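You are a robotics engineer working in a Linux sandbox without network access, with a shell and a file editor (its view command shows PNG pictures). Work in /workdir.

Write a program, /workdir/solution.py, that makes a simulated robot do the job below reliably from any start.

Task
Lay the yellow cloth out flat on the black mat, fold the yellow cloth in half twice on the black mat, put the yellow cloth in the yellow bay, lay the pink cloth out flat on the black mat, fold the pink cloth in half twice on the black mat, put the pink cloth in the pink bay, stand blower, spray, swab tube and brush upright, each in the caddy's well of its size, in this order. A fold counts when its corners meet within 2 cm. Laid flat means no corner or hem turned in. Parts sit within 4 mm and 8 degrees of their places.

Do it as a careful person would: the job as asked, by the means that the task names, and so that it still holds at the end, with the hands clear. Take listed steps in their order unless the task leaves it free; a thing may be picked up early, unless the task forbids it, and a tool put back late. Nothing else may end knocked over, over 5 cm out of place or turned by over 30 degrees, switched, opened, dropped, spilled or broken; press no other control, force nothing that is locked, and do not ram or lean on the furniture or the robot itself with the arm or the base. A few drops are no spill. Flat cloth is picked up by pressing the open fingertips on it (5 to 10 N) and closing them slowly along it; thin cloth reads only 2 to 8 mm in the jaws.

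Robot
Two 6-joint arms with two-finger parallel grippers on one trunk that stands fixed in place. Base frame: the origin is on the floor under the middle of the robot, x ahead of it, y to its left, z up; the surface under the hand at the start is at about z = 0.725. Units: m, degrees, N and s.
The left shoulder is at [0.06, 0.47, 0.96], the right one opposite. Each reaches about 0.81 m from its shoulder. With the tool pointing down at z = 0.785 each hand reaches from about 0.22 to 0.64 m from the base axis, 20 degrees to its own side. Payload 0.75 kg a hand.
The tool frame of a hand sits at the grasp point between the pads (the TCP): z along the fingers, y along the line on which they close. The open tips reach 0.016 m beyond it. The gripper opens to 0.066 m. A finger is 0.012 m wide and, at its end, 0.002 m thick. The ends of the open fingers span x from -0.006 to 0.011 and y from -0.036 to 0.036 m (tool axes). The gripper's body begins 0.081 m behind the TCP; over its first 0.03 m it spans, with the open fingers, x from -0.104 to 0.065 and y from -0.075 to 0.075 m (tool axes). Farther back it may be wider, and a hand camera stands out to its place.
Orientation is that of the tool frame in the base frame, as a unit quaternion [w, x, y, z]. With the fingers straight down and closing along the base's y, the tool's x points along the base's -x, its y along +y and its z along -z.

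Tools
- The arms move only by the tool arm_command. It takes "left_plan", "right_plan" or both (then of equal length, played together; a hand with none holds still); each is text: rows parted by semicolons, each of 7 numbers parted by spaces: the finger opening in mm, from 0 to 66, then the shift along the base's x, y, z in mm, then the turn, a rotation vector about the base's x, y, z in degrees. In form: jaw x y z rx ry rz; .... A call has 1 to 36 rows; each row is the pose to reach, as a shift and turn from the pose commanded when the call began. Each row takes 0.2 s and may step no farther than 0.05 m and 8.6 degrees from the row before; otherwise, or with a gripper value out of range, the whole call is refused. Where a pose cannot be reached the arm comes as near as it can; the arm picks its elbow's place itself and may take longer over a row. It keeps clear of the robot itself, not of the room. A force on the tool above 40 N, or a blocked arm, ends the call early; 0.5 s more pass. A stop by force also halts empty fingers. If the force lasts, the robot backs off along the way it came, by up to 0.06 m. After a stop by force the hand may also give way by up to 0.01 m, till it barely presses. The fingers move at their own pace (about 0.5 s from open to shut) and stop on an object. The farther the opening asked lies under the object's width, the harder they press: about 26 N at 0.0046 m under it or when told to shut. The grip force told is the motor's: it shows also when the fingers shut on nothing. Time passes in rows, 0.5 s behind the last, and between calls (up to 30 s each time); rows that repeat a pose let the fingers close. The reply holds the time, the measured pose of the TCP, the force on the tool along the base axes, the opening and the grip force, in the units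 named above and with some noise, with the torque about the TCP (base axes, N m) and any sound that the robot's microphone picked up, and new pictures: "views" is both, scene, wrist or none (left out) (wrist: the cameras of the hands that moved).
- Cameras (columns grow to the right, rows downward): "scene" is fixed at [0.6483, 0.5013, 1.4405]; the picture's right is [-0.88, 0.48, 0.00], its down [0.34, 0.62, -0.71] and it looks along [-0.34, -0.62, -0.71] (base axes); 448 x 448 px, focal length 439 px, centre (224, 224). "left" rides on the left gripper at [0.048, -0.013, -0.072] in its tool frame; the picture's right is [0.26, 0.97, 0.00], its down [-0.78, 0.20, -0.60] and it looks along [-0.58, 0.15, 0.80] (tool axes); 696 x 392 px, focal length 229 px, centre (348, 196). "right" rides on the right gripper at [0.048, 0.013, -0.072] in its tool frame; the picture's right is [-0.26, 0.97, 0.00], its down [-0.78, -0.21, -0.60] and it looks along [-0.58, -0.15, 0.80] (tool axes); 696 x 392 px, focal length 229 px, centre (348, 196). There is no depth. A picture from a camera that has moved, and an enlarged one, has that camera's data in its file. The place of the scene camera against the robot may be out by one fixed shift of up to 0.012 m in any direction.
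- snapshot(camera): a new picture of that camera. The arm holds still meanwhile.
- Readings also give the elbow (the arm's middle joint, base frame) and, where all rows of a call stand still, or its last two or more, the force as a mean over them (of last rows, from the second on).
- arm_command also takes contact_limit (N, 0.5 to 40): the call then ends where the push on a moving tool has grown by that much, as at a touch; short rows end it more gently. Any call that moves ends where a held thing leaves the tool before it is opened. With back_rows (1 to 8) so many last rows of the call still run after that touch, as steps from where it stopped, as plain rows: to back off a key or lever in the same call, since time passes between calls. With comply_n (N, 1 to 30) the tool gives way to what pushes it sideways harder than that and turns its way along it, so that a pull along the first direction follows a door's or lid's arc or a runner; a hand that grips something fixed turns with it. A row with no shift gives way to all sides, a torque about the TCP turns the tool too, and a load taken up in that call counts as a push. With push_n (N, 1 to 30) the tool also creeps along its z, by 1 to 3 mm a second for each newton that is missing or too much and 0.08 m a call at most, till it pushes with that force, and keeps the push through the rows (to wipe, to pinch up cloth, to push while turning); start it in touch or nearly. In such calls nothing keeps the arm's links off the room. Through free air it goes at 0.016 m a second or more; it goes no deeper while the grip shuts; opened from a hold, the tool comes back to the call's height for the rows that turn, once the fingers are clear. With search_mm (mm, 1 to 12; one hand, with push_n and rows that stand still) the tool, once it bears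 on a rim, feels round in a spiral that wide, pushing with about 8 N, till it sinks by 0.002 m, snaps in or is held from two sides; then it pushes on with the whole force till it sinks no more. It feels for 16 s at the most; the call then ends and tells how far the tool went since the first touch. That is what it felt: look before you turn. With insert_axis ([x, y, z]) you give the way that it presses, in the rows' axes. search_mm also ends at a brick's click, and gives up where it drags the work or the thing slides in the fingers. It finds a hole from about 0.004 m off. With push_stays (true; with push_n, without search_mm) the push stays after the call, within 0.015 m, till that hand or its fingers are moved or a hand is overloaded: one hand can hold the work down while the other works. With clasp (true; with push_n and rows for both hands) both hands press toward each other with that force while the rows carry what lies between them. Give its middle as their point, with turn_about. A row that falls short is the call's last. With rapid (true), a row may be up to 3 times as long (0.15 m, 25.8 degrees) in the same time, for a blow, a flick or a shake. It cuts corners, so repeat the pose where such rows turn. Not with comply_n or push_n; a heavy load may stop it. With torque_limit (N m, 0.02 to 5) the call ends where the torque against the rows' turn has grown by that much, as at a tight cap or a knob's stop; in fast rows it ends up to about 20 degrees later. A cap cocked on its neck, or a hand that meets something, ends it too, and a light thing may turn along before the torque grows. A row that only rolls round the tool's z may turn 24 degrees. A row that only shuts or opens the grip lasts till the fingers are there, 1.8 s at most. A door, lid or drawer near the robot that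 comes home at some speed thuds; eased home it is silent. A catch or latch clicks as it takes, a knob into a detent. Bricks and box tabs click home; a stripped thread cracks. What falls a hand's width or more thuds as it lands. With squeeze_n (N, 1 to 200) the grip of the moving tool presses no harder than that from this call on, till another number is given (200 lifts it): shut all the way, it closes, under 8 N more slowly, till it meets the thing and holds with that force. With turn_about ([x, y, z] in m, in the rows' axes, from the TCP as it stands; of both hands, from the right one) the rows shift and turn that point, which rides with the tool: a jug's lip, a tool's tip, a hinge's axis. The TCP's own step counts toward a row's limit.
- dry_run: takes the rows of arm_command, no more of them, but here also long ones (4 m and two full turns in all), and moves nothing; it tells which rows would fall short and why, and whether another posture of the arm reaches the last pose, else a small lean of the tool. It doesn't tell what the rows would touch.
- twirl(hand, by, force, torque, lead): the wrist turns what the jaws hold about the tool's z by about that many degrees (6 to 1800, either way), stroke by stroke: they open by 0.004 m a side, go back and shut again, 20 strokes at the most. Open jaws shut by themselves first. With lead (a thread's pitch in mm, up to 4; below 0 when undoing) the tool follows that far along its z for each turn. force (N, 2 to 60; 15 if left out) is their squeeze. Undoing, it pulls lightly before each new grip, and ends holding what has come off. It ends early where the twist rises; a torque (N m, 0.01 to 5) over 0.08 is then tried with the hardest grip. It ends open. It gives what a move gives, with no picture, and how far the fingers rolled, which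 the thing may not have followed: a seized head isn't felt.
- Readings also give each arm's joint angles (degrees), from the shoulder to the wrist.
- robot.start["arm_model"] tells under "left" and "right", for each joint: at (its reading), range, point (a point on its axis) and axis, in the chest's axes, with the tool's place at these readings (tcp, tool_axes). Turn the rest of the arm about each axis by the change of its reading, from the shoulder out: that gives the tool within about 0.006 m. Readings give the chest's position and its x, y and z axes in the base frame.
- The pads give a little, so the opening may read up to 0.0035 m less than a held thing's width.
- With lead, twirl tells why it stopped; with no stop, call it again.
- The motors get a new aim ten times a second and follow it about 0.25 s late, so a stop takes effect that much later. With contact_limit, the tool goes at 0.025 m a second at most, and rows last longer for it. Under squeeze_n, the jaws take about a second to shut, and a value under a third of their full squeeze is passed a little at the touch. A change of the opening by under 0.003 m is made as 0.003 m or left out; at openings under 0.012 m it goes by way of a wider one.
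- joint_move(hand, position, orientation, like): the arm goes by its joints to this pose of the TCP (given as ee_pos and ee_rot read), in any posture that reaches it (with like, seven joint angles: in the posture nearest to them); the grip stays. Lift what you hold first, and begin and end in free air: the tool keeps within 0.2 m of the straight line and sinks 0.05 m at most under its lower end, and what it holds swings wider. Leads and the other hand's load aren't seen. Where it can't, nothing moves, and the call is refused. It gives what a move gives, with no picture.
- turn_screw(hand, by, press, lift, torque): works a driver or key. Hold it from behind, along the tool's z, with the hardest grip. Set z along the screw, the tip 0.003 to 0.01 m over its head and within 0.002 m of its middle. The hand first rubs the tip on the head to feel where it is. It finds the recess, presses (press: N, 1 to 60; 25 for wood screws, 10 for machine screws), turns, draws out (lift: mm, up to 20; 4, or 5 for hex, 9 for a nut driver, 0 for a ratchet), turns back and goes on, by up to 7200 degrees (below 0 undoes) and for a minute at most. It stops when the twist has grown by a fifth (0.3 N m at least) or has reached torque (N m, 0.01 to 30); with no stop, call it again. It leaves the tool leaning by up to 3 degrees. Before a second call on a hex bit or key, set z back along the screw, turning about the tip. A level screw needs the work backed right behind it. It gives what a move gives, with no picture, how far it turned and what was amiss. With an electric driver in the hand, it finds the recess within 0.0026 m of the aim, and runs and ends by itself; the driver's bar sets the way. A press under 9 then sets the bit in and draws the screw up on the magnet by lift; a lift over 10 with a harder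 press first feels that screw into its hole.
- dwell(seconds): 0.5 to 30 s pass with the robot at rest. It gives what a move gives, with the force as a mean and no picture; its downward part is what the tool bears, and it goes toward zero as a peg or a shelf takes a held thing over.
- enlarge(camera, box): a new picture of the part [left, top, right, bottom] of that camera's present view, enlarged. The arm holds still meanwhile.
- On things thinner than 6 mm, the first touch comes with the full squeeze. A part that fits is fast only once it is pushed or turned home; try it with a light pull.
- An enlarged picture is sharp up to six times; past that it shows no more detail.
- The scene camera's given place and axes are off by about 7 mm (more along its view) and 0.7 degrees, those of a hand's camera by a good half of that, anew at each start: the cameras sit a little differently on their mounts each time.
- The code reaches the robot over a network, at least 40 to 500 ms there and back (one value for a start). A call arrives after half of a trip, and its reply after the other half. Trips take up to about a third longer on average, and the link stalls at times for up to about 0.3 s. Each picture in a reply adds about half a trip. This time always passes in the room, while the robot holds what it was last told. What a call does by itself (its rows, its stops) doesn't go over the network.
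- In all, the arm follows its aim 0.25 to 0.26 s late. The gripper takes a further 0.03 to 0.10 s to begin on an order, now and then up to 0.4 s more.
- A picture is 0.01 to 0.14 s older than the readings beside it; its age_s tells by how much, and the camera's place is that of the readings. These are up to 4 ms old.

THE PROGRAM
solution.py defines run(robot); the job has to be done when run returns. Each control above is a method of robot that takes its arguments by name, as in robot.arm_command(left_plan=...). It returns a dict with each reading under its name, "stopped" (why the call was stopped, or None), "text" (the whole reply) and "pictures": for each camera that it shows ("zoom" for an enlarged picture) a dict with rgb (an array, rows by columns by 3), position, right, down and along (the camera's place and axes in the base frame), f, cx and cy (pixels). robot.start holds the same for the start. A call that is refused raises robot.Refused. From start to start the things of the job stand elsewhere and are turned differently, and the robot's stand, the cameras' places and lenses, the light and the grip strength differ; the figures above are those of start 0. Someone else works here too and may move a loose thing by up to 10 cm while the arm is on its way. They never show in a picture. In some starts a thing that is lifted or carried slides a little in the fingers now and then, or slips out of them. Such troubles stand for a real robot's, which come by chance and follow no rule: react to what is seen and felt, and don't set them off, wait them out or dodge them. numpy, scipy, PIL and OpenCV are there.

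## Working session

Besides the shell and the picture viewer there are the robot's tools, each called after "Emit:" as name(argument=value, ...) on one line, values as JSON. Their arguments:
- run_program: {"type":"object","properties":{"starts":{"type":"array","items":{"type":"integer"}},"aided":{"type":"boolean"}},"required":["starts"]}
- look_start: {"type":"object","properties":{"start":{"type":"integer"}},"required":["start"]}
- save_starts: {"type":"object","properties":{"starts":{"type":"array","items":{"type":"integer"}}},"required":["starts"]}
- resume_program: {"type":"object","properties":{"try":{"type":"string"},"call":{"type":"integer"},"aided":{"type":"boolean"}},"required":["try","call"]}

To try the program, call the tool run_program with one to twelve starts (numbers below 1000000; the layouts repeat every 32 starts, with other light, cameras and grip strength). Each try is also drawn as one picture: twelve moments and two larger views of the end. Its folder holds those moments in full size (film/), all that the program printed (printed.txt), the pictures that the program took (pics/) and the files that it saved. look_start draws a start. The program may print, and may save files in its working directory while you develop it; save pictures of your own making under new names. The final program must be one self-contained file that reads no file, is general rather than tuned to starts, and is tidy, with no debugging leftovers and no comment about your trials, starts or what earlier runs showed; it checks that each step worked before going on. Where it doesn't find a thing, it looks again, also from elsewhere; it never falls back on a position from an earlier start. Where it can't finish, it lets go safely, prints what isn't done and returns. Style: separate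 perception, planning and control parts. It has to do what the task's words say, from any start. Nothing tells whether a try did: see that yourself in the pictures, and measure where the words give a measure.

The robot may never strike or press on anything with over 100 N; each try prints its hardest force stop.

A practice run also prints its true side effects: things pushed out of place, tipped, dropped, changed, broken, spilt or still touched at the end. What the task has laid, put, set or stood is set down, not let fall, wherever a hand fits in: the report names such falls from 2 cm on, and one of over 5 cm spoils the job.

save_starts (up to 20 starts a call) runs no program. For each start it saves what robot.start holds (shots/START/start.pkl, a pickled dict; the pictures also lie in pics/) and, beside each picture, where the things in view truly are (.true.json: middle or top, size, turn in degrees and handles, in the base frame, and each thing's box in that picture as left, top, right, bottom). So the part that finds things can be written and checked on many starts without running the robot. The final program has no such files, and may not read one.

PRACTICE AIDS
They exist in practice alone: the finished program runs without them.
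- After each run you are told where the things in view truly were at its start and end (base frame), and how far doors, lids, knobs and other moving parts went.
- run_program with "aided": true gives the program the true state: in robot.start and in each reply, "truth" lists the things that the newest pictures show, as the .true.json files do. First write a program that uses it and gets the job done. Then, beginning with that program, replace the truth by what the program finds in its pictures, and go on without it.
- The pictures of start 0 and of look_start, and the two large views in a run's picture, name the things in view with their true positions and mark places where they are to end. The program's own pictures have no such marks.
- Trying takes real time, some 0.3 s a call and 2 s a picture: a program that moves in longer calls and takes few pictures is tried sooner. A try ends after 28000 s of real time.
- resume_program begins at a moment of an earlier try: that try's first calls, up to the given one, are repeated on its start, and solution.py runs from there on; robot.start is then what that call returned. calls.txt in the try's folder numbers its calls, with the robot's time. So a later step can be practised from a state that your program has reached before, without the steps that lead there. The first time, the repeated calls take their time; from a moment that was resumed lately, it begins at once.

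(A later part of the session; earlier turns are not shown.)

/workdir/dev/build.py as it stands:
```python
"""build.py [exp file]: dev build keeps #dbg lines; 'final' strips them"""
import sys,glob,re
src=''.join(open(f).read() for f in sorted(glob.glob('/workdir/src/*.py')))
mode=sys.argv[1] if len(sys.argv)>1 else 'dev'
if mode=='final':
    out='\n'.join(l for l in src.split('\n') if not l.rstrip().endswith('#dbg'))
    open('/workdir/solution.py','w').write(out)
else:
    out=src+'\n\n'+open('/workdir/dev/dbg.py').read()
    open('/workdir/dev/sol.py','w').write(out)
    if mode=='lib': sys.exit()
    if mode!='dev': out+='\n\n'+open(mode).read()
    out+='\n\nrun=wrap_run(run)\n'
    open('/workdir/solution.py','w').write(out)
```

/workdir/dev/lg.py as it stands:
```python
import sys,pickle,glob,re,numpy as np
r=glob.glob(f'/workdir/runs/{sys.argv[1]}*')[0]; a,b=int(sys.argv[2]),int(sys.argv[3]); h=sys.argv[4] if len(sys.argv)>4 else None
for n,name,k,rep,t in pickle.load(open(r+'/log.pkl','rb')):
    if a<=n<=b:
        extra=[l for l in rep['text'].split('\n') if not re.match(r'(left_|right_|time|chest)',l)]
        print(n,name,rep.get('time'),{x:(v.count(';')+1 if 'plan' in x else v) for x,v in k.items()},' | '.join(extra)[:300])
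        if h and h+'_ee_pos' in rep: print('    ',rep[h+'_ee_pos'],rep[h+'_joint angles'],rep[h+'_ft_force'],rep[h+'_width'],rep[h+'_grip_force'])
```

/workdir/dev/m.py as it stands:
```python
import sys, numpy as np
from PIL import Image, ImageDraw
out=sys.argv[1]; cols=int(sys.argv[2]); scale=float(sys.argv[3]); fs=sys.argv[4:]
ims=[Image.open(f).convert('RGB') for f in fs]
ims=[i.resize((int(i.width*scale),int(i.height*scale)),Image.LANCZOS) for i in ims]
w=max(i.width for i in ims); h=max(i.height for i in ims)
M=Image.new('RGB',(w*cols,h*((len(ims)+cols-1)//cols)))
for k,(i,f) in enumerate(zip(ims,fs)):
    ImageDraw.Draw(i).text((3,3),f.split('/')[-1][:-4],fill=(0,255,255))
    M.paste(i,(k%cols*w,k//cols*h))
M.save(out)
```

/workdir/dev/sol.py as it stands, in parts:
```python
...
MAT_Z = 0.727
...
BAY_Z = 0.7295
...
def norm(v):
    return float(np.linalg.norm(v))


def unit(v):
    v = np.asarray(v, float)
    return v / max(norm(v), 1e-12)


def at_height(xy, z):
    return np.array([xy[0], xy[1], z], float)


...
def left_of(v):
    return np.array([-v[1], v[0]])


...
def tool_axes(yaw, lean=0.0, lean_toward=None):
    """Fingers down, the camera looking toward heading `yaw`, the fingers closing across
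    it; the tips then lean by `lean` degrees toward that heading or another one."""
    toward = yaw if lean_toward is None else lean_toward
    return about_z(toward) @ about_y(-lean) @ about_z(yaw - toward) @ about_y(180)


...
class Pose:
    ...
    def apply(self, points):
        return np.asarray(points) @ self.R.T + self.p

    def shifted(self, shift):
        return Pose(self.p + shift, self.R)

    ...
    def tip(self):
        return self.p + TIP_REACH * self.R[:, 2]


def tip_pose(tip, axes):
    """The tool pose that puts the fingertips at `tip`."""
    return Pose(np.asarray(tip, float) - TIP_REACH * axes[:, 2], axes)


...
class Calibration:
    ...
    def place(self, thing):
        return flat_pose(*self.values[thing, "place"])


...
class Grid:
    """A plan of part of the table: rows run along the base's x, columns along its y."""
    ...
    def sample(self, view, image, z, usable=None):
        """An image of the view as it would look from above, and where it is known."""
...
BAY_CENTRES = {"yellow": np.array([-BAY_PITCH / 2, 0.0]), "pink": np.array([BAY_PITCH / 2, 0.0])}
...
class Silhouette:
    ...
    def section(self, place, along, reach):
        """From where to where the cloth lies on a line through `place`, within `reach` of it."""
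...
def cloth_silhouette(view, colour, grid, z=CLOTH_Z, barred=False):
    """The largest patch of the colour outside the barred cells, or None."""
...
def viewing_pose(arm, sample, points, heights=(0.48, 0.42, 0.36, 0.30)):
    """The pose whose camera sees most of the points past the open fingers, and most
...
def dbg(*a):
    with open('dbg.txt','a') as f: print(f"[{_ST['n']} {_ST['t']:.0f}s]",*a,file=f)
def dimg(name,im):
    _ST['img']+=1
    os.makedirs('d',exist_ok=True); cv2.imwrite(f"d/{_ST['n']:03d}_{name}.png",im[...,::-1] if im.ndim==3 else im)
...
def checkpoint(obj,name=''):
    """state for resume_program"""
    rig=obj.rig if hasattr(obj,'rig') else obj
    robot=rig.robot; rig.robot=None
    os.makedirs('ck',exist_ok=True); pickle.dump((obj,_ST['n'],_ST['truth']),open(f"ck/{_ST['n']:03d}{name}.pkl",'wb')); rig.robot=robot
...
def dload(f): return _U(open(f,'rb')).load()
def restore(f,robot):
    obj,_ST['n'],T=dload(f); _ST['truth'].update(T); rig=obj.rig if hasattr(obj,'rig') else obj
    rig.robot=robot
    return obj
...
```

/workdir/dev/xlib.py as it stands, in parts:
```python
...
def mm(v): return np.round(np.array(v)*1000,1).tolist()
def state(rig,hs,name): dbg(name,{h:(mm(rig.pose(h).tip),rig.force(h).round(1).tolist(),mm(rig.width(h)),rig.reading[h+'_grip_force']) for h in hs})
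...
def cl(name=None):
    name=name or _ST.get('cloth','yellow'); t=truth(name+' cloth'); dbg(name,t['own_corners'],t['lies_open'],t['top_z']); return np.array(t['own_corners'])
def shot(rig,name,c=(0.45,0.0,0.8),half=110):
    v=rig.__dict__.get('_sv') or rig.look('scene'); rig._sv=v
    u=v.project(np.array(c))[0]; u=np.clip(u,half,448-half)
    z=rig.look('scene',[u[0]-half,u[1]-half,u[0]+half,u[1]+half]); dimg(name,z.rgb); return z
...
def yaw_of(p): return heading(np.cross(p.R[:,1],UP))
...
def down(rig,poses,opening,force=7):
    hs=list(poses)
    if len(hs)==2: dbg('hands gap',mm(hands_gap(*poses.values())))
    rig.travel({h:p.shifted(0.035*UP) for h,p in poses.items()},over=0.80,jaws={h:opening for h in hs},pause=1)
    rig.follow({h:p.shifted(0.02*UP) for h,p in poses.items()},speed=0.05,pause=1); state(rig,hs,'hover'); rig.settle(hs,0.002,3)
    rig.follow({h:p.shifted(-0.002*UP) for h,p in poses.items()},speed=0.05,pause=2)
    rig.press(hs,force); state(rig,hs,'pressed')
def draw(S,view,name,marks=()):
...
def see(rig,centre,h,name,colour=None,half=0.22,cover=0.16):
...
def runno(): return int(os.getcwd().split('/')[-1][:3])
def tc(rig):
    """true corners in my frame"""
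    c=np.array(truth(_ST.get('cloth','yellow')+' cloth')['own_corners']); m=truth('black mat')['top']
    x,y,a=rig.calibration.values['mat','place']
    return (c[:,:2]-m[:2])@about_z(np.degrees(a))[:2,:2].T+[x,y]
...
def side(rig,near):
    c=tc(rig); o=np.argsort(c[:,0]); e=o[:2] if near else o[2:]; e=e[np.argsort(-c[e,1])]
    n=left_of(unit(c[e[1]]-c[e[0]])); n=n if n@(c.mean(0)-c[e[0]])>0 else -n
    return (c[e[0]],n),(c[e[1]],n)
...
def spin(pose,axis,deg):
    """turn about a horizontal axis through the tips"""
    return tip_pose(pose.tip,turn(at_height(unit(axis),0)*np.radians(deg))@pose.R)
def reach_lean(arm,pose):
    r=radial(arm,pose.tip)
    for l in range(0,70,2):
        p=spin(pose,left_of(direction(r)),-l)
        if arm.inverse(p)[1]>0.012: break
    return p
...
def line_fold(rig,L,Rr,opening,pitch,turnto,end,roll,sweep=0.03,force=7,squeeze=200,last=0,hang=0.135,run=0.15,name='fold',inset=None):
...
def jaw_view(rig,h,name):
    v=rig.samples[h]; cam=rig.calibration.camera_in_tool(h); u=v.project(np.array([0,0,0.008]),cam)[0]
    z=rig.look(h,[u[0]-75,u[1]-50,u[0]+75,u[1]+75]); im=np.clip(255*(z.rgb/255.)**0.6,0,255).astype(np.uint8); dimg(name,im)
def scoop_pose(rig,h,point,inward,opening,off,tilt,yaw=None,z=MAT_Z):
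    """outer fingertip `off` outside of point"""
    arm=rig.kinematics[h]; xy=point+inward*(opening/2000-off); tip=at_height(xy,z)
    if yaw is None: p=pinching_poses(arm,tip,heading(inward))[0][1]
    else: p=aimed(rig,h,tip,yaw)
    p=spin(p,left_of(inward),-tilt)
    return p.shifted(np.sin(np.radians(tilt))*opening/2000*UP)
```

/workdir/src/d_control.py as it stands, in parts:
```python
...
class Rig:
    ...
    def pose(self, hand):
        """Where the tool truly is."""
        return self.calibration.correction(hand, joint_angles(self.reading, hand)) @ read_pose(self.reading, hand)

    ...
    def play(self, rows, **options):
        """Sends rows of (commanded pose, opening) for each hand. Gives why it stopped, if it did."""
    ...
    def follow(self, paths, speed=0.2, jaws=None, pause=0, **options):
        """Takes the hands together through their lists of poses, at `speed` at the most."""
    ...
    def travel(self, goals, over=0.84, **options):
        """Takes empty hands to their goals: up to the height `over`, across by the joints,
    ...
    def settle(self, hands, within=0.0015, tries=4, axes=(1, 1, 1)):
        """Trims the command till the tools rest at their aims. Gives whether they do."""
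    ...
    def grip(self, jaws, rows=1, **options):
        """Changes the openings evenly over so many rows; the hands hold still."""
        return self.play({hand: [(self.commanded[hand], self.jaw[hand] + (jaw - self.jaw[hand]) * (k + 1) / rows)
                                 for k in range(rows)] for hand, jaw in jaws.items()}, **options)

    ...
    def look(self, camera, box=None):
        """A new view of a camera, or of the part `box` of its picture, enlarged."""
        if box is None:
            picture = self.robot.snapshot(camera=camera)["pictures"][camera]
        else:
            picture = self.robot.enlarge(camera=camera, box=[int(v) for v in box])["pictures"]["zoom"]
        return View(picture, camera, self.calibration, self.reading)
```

View /workdir/view/a.png

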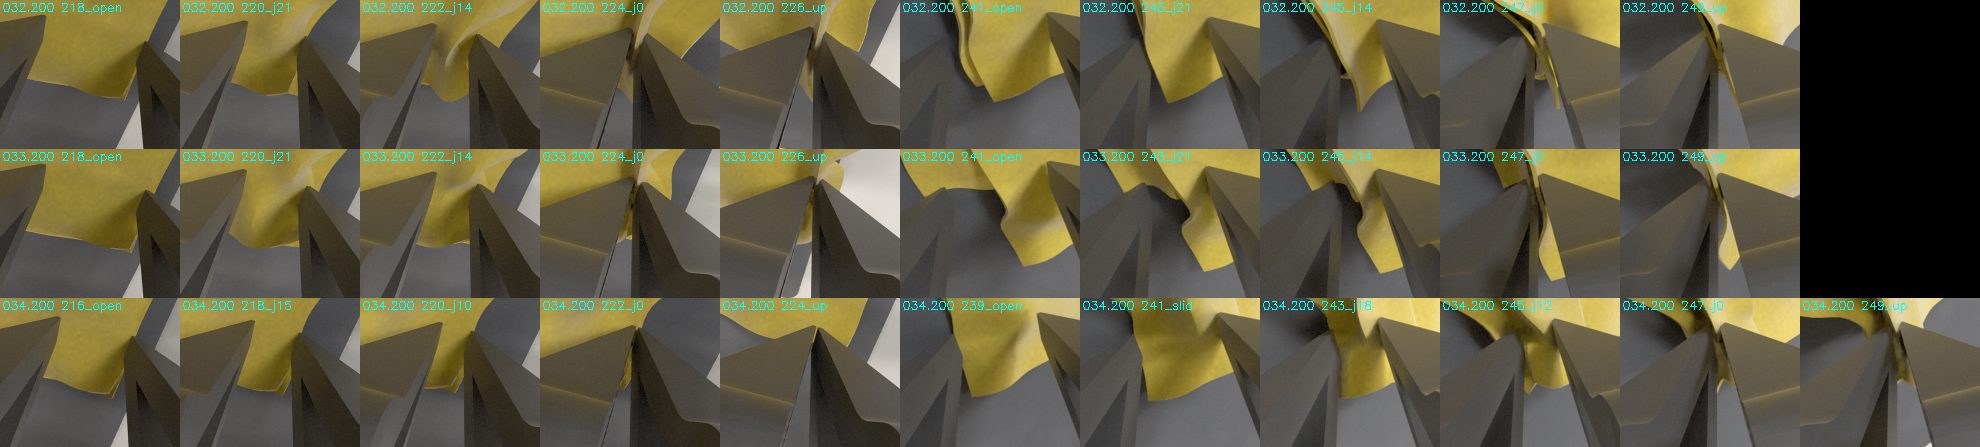

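```bash
cd /workdir && python3 dev/lg.py 032 209 210 left | cut -c1-420; python3 dev/lg.py 032 233 235 right | cut -c1-300;  python3 dev/m.py view/a.png 2 0.5 runs/032_start200/d/241_open.png runs/032_start200/d/245_j14.png runs/032_start200/d/247_j0.png runs/032_start200/d/249_up.png; python3 dev/m.py view/a.png 4 0.6 runs/032_start200/d/24[1579]*.png runs/034_start200/d/24[1379]*.png
```

```text
209 arm_command 351.3 {'left_plan': 11} left hand out of reach, approached as far as the arm can: row 8 (row 8: joint 2 at its end (1 is at the shoulder); short by 0.033 m and 2.0 degrees) | left joints allow a turn about the tool's z of: [210.0, -130.0]
     [0.4924, 0.0683, 0.8421] [46.1, 70.0, 0.0, 13.9, -9.8, 99.3, 41.3] [-1.4, 0.8, 0.3] 0.0358 0.1
210 arm_command 353.9 {'left_plan': 10} left joints allow a turn about the tool's z of: [230.0, -120.0]
     [0.4595, 0.0544, 0.7505] [46.1, 61.7, 0.0, 47.6, 0.0, 70.4, 54.8] [5.0, -4.8, -1.2] 0.0358 0.2
233 arm_command 378.7 {'right_plan': 5} right joints allow a turn about the tool's z of: [50.0, -290.0]
     [0.2248, 0.0389, 1.0021] [57.3, 21.4, 0.0, 85.0, -128.1, -60.4, 121.9] [-1.4, -2.7, -1.1] 0.0656 0.0
234 joint_move 383.1 {'hand': 'right', 'position': [0.35, -0.47, 1.02], 'orientation': [np.float64(6.123233995736766e-17), np.float64(0.0), np.float64(1.0), np.float64(0.0)], 'like': [-0.019750354099863147, -12.429106483016795, 0.0, 111.24245758115563, 2.44762052081291e-18, 81.18664890186116, -0.019
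     [0.3456, -0.4695, 1.0135] [0.3, -12.2, 0.0, 112.3, -0.2, 81.2, -0.2] [-3.2, 0.3, -1.9] 0.0656 0.0
235 arm_command 385.7 {'right_plan': 10} right joints allow a turn about the tool's z of: [140.0, -200.0]
     [0.461, -0.1915, 0.7731] [31.7, 39.9, 0.0, 87.2, 9.9, 50.4, 29.8] [-3.4, -1.7, 0.5] 0.0356 0.1
```

View /workdir/view/a.png

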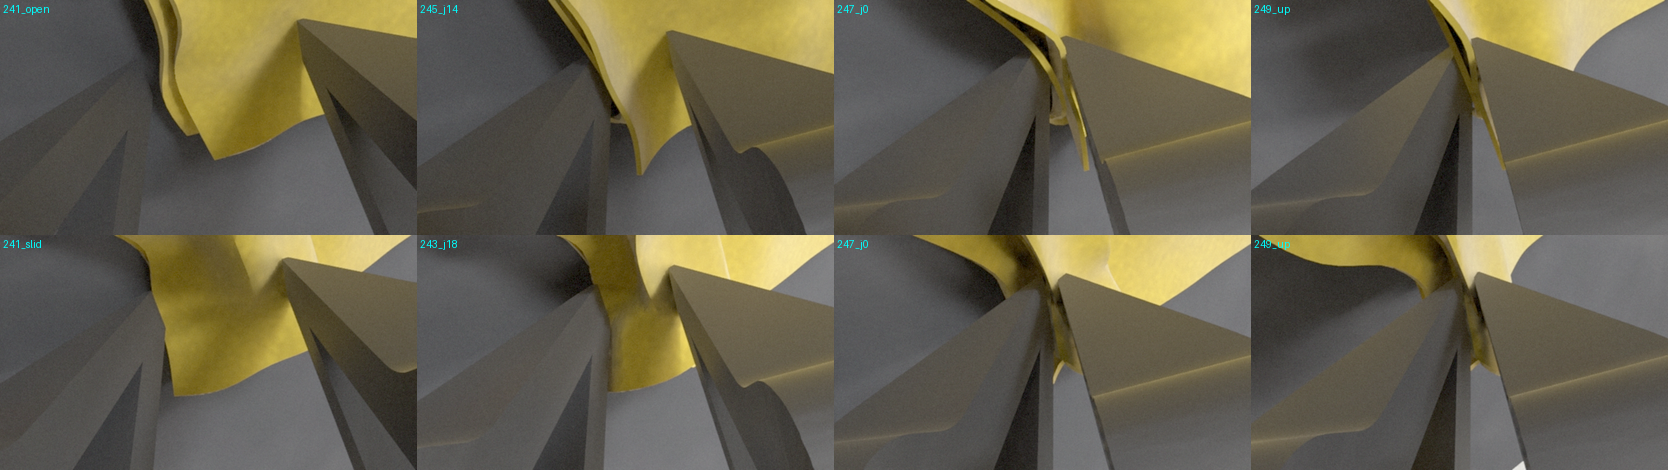

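```bash
cd /workdir && cat >> dev/xlib.py <<'E'
def scoop(rig,h,point,inward,opening=36,off=0.010,tilt=8,drift=1,yaw=None):
    P=scoop_pose(rig,h,point,inward,opening,off,tilt,yaw); down(rig,{h:P},opening); jaw_view(rig,h,'open')
    s=at_height(inward*opening/2000*drift,-np.sin(np.radians(tilt))*opening/2000); base=rig.commanded[h]
    if rig.play({h:[(base.shifted(s*(1-j/opening)),j) for j in list(np.arange(opening-7,11,-7.))+[0]]}): rig.grip({h:0})
    rig.aim[h]=rig.aim[h].shifted(s); state(rig,[h],'shut'); jaw_view(rig,h,'shut'); cl(); return P
E
cat > dev/x18.py <<'E'
exec(open('/workdir/dev/xlib.py').read())
def fold2(rig,frac,apex,short,roll,sweep=0.035):
    h='right'; dbg('FOLD2',frac,apex,short,roll)
    c=tc(rig); o=np.argsort(c[:,1]); Rr,L=c[o[:2]].mean(0),c[o[2:]].mean(0); u=unit(L-Rr); n=-left_of(u)
    a=Rr-n*0.122*frac; b=L-n*0.122*frac
    P=scoop(rig,h,a-0.004*u,u); yaw=yaw_of(P); a=rig.pose(h).tip[:2]; b=b-u*short
    def go(W,**k): return rig.follow({h:[reach_lean(rig.kinematics[h],spin(tip_pose([x,y,z],tool_axes(yaw)),left_of(u),l)) for x,y,z,l in W]},**k)
    W=lambda s,z,l: [*(a+(b-a)*s),MAT_Z+z,l]
    go([W(0.08,apex*0.3,-8),W(0.25,apex*0.7,-4),W(0.5,apex,0)],speed=0.1); state(rig,[h],'up'); cl(); shot(rig,'mid',(0.43,-0.1,0.76),65)
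    go([W(0.75,apex*0.7,roll/2),W(0.92,apex*0.35,roll),W(1,0.018,roll)],speed=0.1,pause=1); rig.settle([h],0.003,2); state(rig,[h],'laid'); cl(); shot(rig,'laid',(0.43,-0.1,0.76),65)
    rig.grip({h:18},1); e=1+sweep/norm(b-a); go([W(e,0.02,roll),W(e+0.04,0.07,roll)],speed=0.08)
    S=see(rig,(a+3*b)/4,'right','fold2',half=0.12,cover=0.1); draw(S,S.view,'fold2'); shot(rig,'end',at_height(S.centre,0.74),45); checkpoint(rig)
def run(robot):
    k=runno()-35
    if k==0:
        rig=restore('/workdir/runs/017_start200/ck/192.pkl',robot); rig.adrift=set()
        (a,n),(b,_)=side(rig,True); (c,_),(d,_)=side(rig,False)
        L,Rr=(a+c)/2,(b+d)/2; u=unit(Rr-L)
        line_fold(rig,L+0.018*u,Rr-0.018*u,40,12,-90,(0.36,-0.12),25)
    else:
        import glob; rig=restore(sorted(glob.glob('/workdir/runs/035_start200/ck/*'))[0],robot)
    fold2(rig,*[(0.5,0.10,0.018,0),(0.35,0.06,0.018,0),(0.15,0.09,0.018,0)][k])
E
python3 dev/build.py dev/x18.py
```

```text
(no output)
```

Emit:
resume_program(try="017_start200", call=192, aided=true)

```text
start 200: the program ran to its end; ended at 376 s after 40 calls; force stops 0; side effects: none; picture: runs/035_start200/film.png
truly, at the start (base frame, m): yellow cloth middle [0.483, 0.14, 0.74], its own corners [[0.381, 0.099, 0.726], [0.451, 0.147, 0.726], [0.557, 0.076, 0.727], [0.478, 0.23, 0.727]], 29% lying open; black mat top [0.45, -0.1, 0.727], turned -90.0 degrees; yellow bay top [0.396, -0.37, 0.729], turned -90.0 degrees; pink cloth middle [0.42, 0.264, 0.741], its own corners [[0.429, 0.337, 0.726], [0.504, 0.282, 0.726], [0.403, 0.32, 0.729], [0.329, 0.294, 0.726]], 27% lying open; pink bay top [0.564, -0.37, 0.729], turned -90.0 degrees; air blower middle [0.302, -0.55, 0.777], turned -26.0 degrees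; screen spray middle [0.397, -0.565, 0.777], turned 86.0 degrees; swab tube middle [0.486, -0.576, 0.764], turned -156.0 degrees; dusting brush middle [0.591, -0.569, 0.769], turned -117.0 degrees; cleaning caddy middle [0.48, -0.395, 0.739], turned -90.0 degrees
truly, at the end (base frame, m): yellow cloth middle [0.413, -0.055, 0.732], its own corners [[0.47, 0.008, 0.736], [0.469, -0.006, 0.746], [0.471, 0.004, 0.737], [0.468, 0.008, 0.739]], 26% lying open; black mat top [0.45, -0.1, 0.727], turned -90.0 degrees; yellow bay top [0.396, -0.37, 0.729], turned -90.0 degrees; pink cloth middle [0.42, 0.263, 0.741], its own corners [[0.429, 0.337, 0.726], [0.506, 0.282, 0.726], [0.404, 0.322, 0.729], [0.329, 0.294, 0.726]], 27% lying open; pink bay top [0.564, -0.37, 0.729], turned -90.0 degrees; swab tube middle [0.486, -0.576, 0.764], turned -156.0 degrees; dusting brush middle [0.591, -0.569, 0.769], turned -117.0 degrees; array drive middle [0.365, 0.473, 0.783], turned -90.0 degrees; array drive middle [0.365, 0.501, 0.783], turned -90.0 degrees; array drive middle [0.365, 0.529, 0.783], turned -90.0 degrees; array drive middle [0.365, 0.557, 0.783], turned -90.0 degrees; memory module middle [0.484, 0.459, 0.748], turned -90.0 degrees; drive rack middle [0.365, 0.515, 0.74], turned -90.0 degrees; boot stick middle [0.52, 0.458, 0.753], turned -90.0 degrees; cooling fan middle [0.562, 0.461, 0.763], turned -90.0 degrees; memory module middle [0.484, 0.541, 0.748], turned -90.0 degrees
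```

```bash
cd /workdir && ls runs/035*/ck; python3 dev/rows.py 230 'FOLD|laid|shut|up |yellow|hover' . 035
```

```text
211.pkl
232.pkl
== 035_start200
[192 0s] FOLD 40 12 -90 25 200 0 {left: np.float64(0.0) right: np.float64(0.0)}
[194 322s] hover {left: ([425.4 53.9 742.8] [-1.4 1.0 1.0] 39.6 0.1) right: ([433.0 -158.4 747.6] [0.4 0.2 0.9] 40.0 0.1)}
[202 337s] shut {left: ([426.7 46.8 730.6] [-2.7 3.4 6.8] 1.8 33.1) right: ([431.8 -155.1 732.9] [-1.1 -1.5 5.6] 2.2 33.8)}
[202 337s] yellow [[0.312 0.067 0.727] [0.321 -0.178 0.733] [0.544 -0.179 0.732] [0.526 0.073 0.739]] 0.87 0.745
[203 340s] up {left: ([426.6 46.4 877.1] [0.4 -0.7 -0.7] 1.8 32.8) right: ([429.8 -157.5 873.9] [0.5 -0.3 -1.3] 2.2 33.5)}
[203 340s] yellow [[0.419 0.067 0.762] [0.424 -0.173 0.757] [0.434 -0.178 0.756] [0.432 0.072 0.775]] 0.11 0.887
[204 342s] yellow [[0.508 -0.002 0.748] [0.502 -0.238 0.744] [0.512 -0.244 0.744] [0.523 0.004 0.76]] 0.12 0.874
[206 345s] laid {left: ([362.3 -17.1 742.9] [1.1 -2.3 -1.0] 1.8 32.8) right: ([360.6 -219.4 746.8] [0.6 -0.9 -0.3] 2.0 33.0)}
[206 345s] yellow [[0.47 0.007 0.736] [0.471 -0.241 0.731] [0.471 -0.245 0.741] [0.463 0.001 0.747]] 0.49 0.752
[210 352s] yellow [[0.47 0.007 0.736] [0.472 -0.241 0.731] [0.471 -0.245 0.741] [0.463 0.001 0.748]] 0.51 0.748
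[211 352s] FOLD2 0.5 0.1 0.018 0
[213 356s] hover {right: ([412.6 -236.1 754.8] [0.5 0.4 1.3] 36.0 0.2)}
[220 363s] shut {right: ([416.8 -226.1 731.2] [-2.6 -3.3 4.9] 1.8 33.0)}
[221 363s] yellow [[0.47 0.007 0.737] [0.471 -0.242 0.733] [0.47 -0.245 0.742] [0.462 0.0 0.748]] 0.48 0.748
[222 366s] up {right: ([414.2 -121.1 822.5] [-2.6 -3.1 0.0] 1.8 33.1)}
[222 366s] yellow [[0.47 0.007 0.737] [0.469 -0.135 0.829] [0.469 -0.112 0.833] [0.462 0.0 0.748]] 0.32 0.836
[226 370s] laid {right: ([410.1 -14.6 743.4] [-1.1 -1.0 0.3] 1.8 33.4)}
[226 370s] yellow [[0.47 0.007 0.736] [0.464 -0.014 0.759] [0.464 0.004 0.747] [0.462 0.003 0.746]] 0.26 0.76
[231 376s] yellow [[0.47 0.008 0.736] [0.469 -0.006 0.746] [0.471 0.004 0.737] [0.468 0.008 0.739]] 0.26 0.75
```

View /workdir/view/a.png

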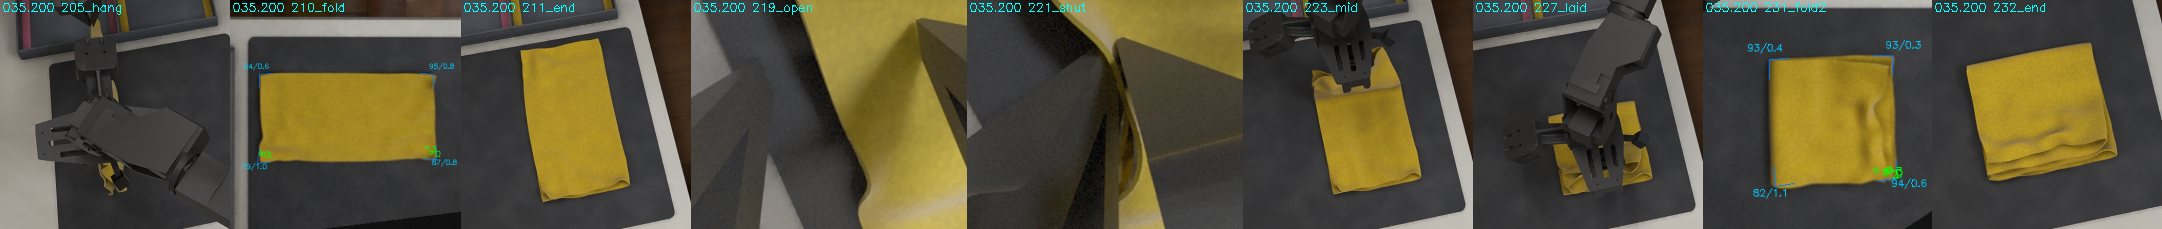

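```bash
cd /workdir && cat > dev/x19.py <<'E'
exec(open('/workdir/dev/xlib.py').read())
def carry(rig,colour,opening,high,short):
    h='right'; dbg('CARRY',colour,opening,high,short)
    z,g,T=dload('/workdir/runs/035_start200/d/231_fold2.pkl'); z.calibration=rig.calibration; S=cloth_silhouette(z,'yellow',g); u=np.array([0,1.])
    a,b=S.section(S.centre,u,0.1); dbg(mm([a,b]))
    P=scoop(rig,h,S.centre+a*u,u,opening,0.008); yaw=yaw_of(P); a=rig.pose(h).tip[:2]
    bay=rig.calibration.place('caddy').apply(at_height(BAY_CENTRES[colour],0))[:2]
    def go(W,**k): return rig.follow({h:[reach_lean(rig.kinematics[h],spin(tip_pose([x,y,z],tool_axes(yaw)),left_of(u),l)) for x,y,z,l in W]},**k)
    go([[a[0],a[1]-0.02,MAT_Z+high/2,-8],[(a[0]+bay[0])/2,a[1]-0.07,MAT_Z+high,-8]],speed=0.08); state(rig,[h],'up'); cl(); shot(rig,'up',(0.42,-0.17,0.76),55)
    go([[bay[0],bay[1]+0.12,MAT_Z+high,-8],[bay[0],bay[1]+0.03,MAT_Z+high,-8]],speed=0.08); state(rig,[h],'wall'); cl(); shot(rig,'wall',at_height(bay+[0,0.05],0.76),45)
    e=bay[1]-0.061+short
    go([[bay[0],e+0.03,MAT_Z+0.05,-8],[bay[0],e,BAY_Z+0.02,-8]],speed=0.08,pause=1); rig.settle([h],0.003,2); state(rig,[h],'laid'); cl(); shot(rig,'laid',at_height(bay,0.76),45)
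    rig.grip({h:22},1); go([[bay[0],e-0.015,BAY_Z+0.024,-8],[bay[0],e-0.03,BAY_Z+0.035,-4],[bay[0],e-0.03,BAY_Z+0.09,0]],speed=0.06)
    pts=np.array([at_height(bay+0.09*np.array([a,b]),MAT_Z) for a in (-1,0,1) for b in (-1,0,1)])
    rig.travel({h:viewing_pose(rig.kinematics[h],rig.samples[h],pts,(0.3,))},jaws={h:66},pause=2,over=0.9); v=rig.look(h); g=Grid(bay-0.11,bay+0.11,0.0007); dimg('bay',g.sample(v,v.rgb,0.735)[0]); cl()
    shot(rig,'end',at_height(bay,0.74),35); checkpoint(rig)
def run(robot):
    rig=restore('/workdir/runs/035_start200/ck/232.pkl',robot)
    carry(rig,*[('yellow',44,0.075,0.012),('pink',44,0.14,0.012)][runno()%2])
E
python3 dev/build.py dev/x19.py
```

```text
(no output)
```

Emit:
resume_program(try="035_start200", call=232, aided=true)

```text
start 200: the program ran to its end; ended at 406 s after 25 calls; force stops 0; side effects: none; picture: runs/036_start200/film.png
truly, at the start (base frame, m): yellow cloth middle [0.483, 0.14, 0.74], its own corners [[0.381, 0.099, 0.726], [0.451, 0.147, 0.726], [0.557, 0.076, 0.727], [0.478, 0.23, 0.727]], 29% lying open; black mat top [0.45, -0.1, 0.727], turned -90.0 degrees; yellow bay top [0.396, -0.37, 0.729], turned -90.0 degrees; pink cloth middle [0.42, 0.264, 0.741], its own corners [[0.429, 0.337, 0.726], [0.504, 0.282, 0.726], [0.403, 0.32, 0.729], [0.329, 0.294, 0.726]], 27% lying open; pink bay top [0.564, -0.37, 0.729], turned -90.0 degrees; air blower middle [0.302, -0.55, 0.777], turned -26.0 degrees; screen spray middle [0.397, -0.565, 0.777], turned 86.0 degrees; swab tube middle [0.486, -0.576, 0.764], turned -156.0 degrees; dusting brush middle [0.591, -0.569, 0.769], turned -117.0 degrees; cleaning caddy middle [0.48, -0.395, 0.739], turned -90.0 degrees
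truly, at the end (base frame, m): yellow cloth middle [0.399, -0.371, 0.734], its own corners [[0.461, -0.306, 0.738], [0.457, -0.335, 0.746], [0.456, -0.318, 0.737], [0.455, -0.307, 0.745]], 28% lying open; black mat top [0.45, -0.1, 0.727], turned -90.0 degrees; yellow bay top [0.396, -0.37, 0.729], turned -90.0 degrees; pink cloth middle [0.42, 0.263, 0.741], its own corners [[0.429, 0.337, 0.726], [0.506, 0.282, 0.726], [0.404, 0.322, 0.729], [0.329, 0.294, 0.726]], 27% lying open; pink bay top [0.564, -0.37, 0.729], turned -90.0 degrees; air blower middle [0.302, -0.55, 0.777], turned -26.0 degrees; screen spray middle [0.397, -0.565, 0.777], turned 86.0 degrees; swab tube middle [0.486, -0.576, 0.764], turned -156.0 degrees; dusting brush middle [0.591, -0.569, 0.769], turned -117.0 degrees; cleaning caddy middle [0.48, -0.396, 0.739], turned -90.0 degrees; array drive middle [0.365, 0.473, 0.783], turned -90.0 degrees; array drive middle [0.365, 0.501, 0.783], turned -90.0 degrees; array drive middle [0.365, 0.529, 0.783], turned -90.0 degrees; array drive middle [0.365, 0.557, 0.783], turned -90.0 degrees; memory module middle [0.484, 0.459, 0.748], turned -90.0 degrees; drive rack middle [0.365, 0.515, 0.74], turned -90.0 degrees
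```

Emit:
resume_program(try="035_start200", call=232, aided=true)

```text
start 200: the program ran to its end; ended at 404 s after 23 calls; force stops 0; side effects: none; picture: runs/037_start200/film.png
truly, at the start (base frame, m): yellow cloth middle [0.483, 0.14, 0.74], its own corners [[0.381, 0.099, 0.726], [0.451, 0.147, 0.726], [0.557, 0.076, 0.727], [0.478, 0.23, 0.727]], 29% lying open; black mat top [0.45, -0.1, 0.727], turned -90.0 degrees; yellow bay top [0.396, -0.37, 0.729], turned -90.0 degrees; pink cloth middle [0.42, 0.264, 0.741], its own corners [[0.429, 0.337, 0.726], [0.504, 0.282, 0.726], [0.403, 0.32, 0.729], [0.329, 0.294, 0.726]], 27% lying open; pink bay top [0.564, -0.37, 0.729], turned -90.0 degrees; air blower middle [0.302, -0.55, 0.777], turned -26.0 degrees; screen spray middle [0.397, -0.565, 0.777], turned 86.0 degrees; swab tube middle [0.486, -0.576, 0.764], turned -156.0 degrees; dusting brush middle [0.591, -0.569, 0.769], turned -117.0 degrees; cleaning caddy middle [0.48, -0.395, 0.739], turned -90.0 degrees
truly, at the end (base frame, m): yellow cloth middle [0.54, -0.356, 0.744], its own corners [[0.61, -0.352, 0.73], [0.622, -0.344, 0.735], [0.541, -0.262, 0.753], [0.522, -0.252, 0.752]], 29% lying open; black mat top [0.45, -0.1, 0.727], turned -90.0 degrees; yellow bay top [0.396, -0.37, 0.729], turned -90.0 degrees; pink cloth middle [0.42, 0.263, 0.741], its own corners [[0.429, 0.337, 0.726], [0.506, 0.282, 0.726], [0.404, 0.322, 0.729], [0.329, 0.294, 0.726]], 27% lying open; pink bay top [0.564, -0.37, 0.729], turned -90.0 degrees; air blower middle [0.302, -0.55, 0.777], turned -26.0 degrees; screen spray middle [0.397, -0.565, 0.777], turned 86.0 degrees; swab tube middle [0.486, -0.576, 0.764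], turned -156.0 degrees; dusting brush middle [0.591, -0.569, 0.769], turned -117.0 degrees; cleaning caddy middle [0.48, -0.395, 0.739], turned -90.0 degrees; array drive middle [0.365, 0.473, 0.783], turned -90.0 degrees; array drive middle [0.365, 0.501, 0.783], turned -90.0 degrees; array drive middle [0.365, 0.529, 0.783], turned -90.0 degrees; array drive middle [0.365, 0.557, 0.783], turned -90.0 degrees; memory module middle [0.484, 0.459, 0.748], turned -90.0 degrees; drive rack middle [0.365, 0.515, 0.74], turned -90.0 degrees
```

```bash
cd /workdir && python3 dev/rows.py 260 'CARRY|laid|shut|up |wall|yellow' . 036 037
```

```text
== 036_start200
[232 0s] CARRY yellow 44 0.075 0.012
[243 390s] shut {right: ([425.0 -85.2 732.5] [-3.3 -5.0 7.4] 7.6 21.4)}
[244 390s] yellow [[0.473 0.014 0.731] [0.473 0.002 0.744] [0.474 0.012 0.734] [0.471 0.016 0.735]] 0.24 0.748
[245 392s] up {right: ([413.9 -151.1 801.8] [2.8 2.9 -2.1] 7.6 21.8)}
[245 392s] yellow [[0.475 -0.075 0.732] [0.472 -0.095 0.745] [0.474 -0.087 0.733] [0.471 -0.075 0.739]] 0.2 0.816
[247 396s] wall {right: ([399.9 -333.9 808.5] [2.5 1.2 -1.5] 7.6 22.5)}
[247 396s] yellow [[0.459 -0.25 0.728] [0.456 -0.264 0.757] [0.456 -0.258 0.737] [0.454 -0.244 0.736]] 0.2 0.823
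[251 400s] laid {right: ([397.5 -417.7 749.8] [1.1 -0.5 0.1] 7.6 21.9)}
[251 400s] yellow [[0.461 -0.306 0.738] [0.457 -0.336 0.746] [0.456 -0.318 0.737] [0.455 -0.307 0.746]] 0.26 0.765
[256 406s] yellow [[0.461 -0.306 0.738] [0.457 -0.335 0.746] [0.456 -0.318 0.737] [0.455 -0.307 0.745]] 0.28 0.753
== 037_start200
[232 0s] CARRY pink 44 0.14 0.012
[241 387s] shut {right: ([424.3 -84.8 732.6] [-3.2 -5.3 6.1] 7.6 21.4)}
[242 387s] yellow [[0.475 0.014 0.732] [0.475 0.0 0.745] [0.475 0.011 0.734] [0.472 0.015 0.735]] 0.24 0.751
[243 390s] up {right: ([498.5 -150.7 865.1] [-4.3 -1.7 -1.0] 7.6 21.7)}
[243 390s] yellow [[0.542 -0.163 0.735] [0.552 -0.138 0.777] [0.524 -0.134 0.731] [0.518 -0.118 0.734]] 0.11 0.879
[245 394s] wall {right: ([569.3 -332.9 863.2] [5.2 0.9 -0.9] 7.6 21.9)}
[245 394s] yellow [[0.605 -0.354 0.733] [0.626 -0.324 0.779] [0.56 -0.251 0.728] [0.545 -0.238 0.734]] 0.16 0.878
[249 398s] laid {right: ([566.4 -414.6 748.5] [1.4 0.6 -0.2] 7.6 22.3)}
[249 398s] yellow [[0.61 -0.352 0.73] [0.622 -0.339 0.733] [0.541 -0.26 0.752] [0.523 -0.251 0.747]] 0.28 0.781
[254 404s] yellow [[0.61 -0.352 0.73] [0.622 -0.344 0.735] [0.541 -0.262 0.753] [0.522 -0.252 0.752]] 0.29 0.78
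```

View /workdir/view/a.png

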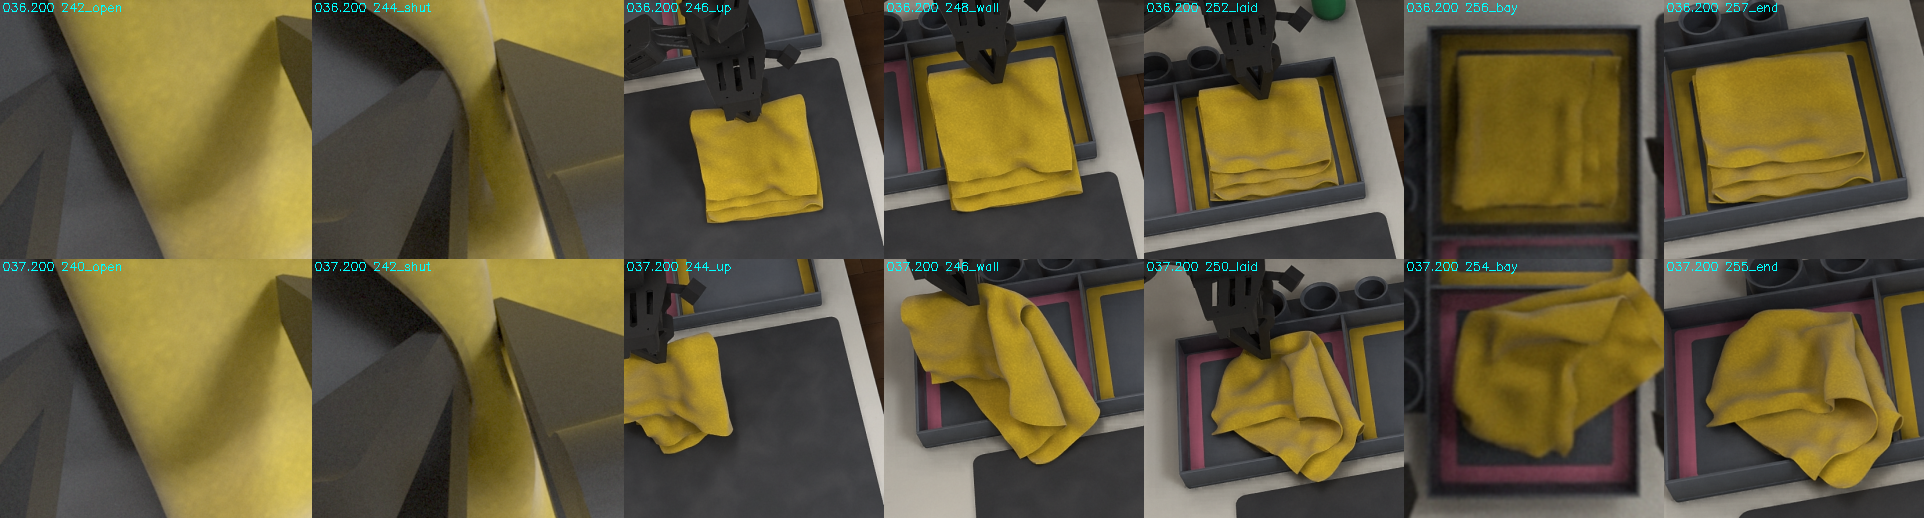

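```bash
cd /workdir && python3 dev/rows.py 270 'VARIANT|shut' . 014 | cut -c1-150 | head -40
```

```text
== 014_start200
[0 0s] VARIANT yellow 0
[48 70s] shut {left: ([400.7 122.6 727.8] [-1.4 1.2 7.4] 3.0 32.9)}
[60 100s] shut {right: ([423.7 -122.0 731.0] [-1.7 -1.5 7.8] 3.2 5.5)}
[74 130s] shut {left: ([430.2 19.6 731.4] [-2.2 2.2 7.4] 2.8 31.9) right: ([456.9 -200.7 730.8] [-3.2 -1.4 3.8] 2.4 24.1)}
[89 164s] shut {left: ([556.1 159.1 728.9] [-0.7 0.6 6.0] 2.0 27.9) right: ([441.7 16.8 734.1] [-2.0 -1.8 6.9] 2.6 5.5)}
== 014_start201
[0 0s] VARIANT pink 0
[53 81s] shut {left: ([339.3 289.4 725.4] [-1.3 1.2 1.2] 2.2 4.2)}
[66 115s] shut {right: ([293.4 -105.8 727.8] [-3.6 -2.5 6.1] 4.3 3.0)}
[81 151s] shut {left: ([453.3 -31.4 733.7] [-1.2 1.4 6.4] 6.8 7.5) right: ([466.0 -215.0 729.9] [-1.6 -0.9 4.0] 8.3 2.9)}
== 014_start202
[0 0s] VARIANT yellow 180
[49 76s] shut {left: ([393.1 117.2 726.0] [-0.7 0.6 6.1] 4.2 9.1)}
[61 103s] shut {right: ([400.7 -79.7 730.2] [-1.2 -0.9 5.3] 2.6 26.3)}
[69 124s] STOP stopped in row 11 (right hand): the force on the tool passed its limit at 40 N (the readings are from after the stop); the commanded po
[74 131s] shut {left: ([372.4 59.4 821.6] [-0.2 0.2 0.7] 0.0 20.1) right: ([496.6 -229.2 728.8] [0.5 -0.2 3.5] 0.0 18.1)}
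== 014_start203
[0 0s] VARIANT pink 180
[50 71s] shut {left: ([341.9 291.4 725.4] [-1.4 0.6 5.0] 2.6 23.2)}
[63 106s] shut {right: ([314.6 -90.9 726.8] [-1.0 -1.4 5.2] 7.0 4.4)}
== 014_start204
[0 0s] VARIANT yellow 90
[48 91s] shut {left: ([403.0 126.9 726.6] [-2.0 1.3 5.0] 8.1 25.1)}
[61 123s] shut {right: ([330.2 -49.8 727.2] [-1.9 -1.6 6.1] 2.8 33.3)}
[74 165s] shut {left: ([416.0 -47.1 731.7] [-1.9 2.2 5.1] 0.0 8.5) right: ([475.4 -233.0 730.5] [-3.1 -1.5 9.2] 0.0 25.4)}
== 014_start205
[0 0s] VARIANT pink 90
[53 95s] shut {left: ([290.5 294.8 727.1] [-0.6 0.2 7.1] 1.8 22.8)}
[65 138s] shut {right: ([300.0 -96.8 729.6] [0.1 -0.1 4.3] 8.6 5.7)}
[80 182s] shut {left: ([415.6 14.9 730.9] [-2.1 2.0 5.0] 2.2 26.9) right: ([473.7 -222.8 729.7] [-2.6 -1.0 5.3] 0.0 24.0)}
```

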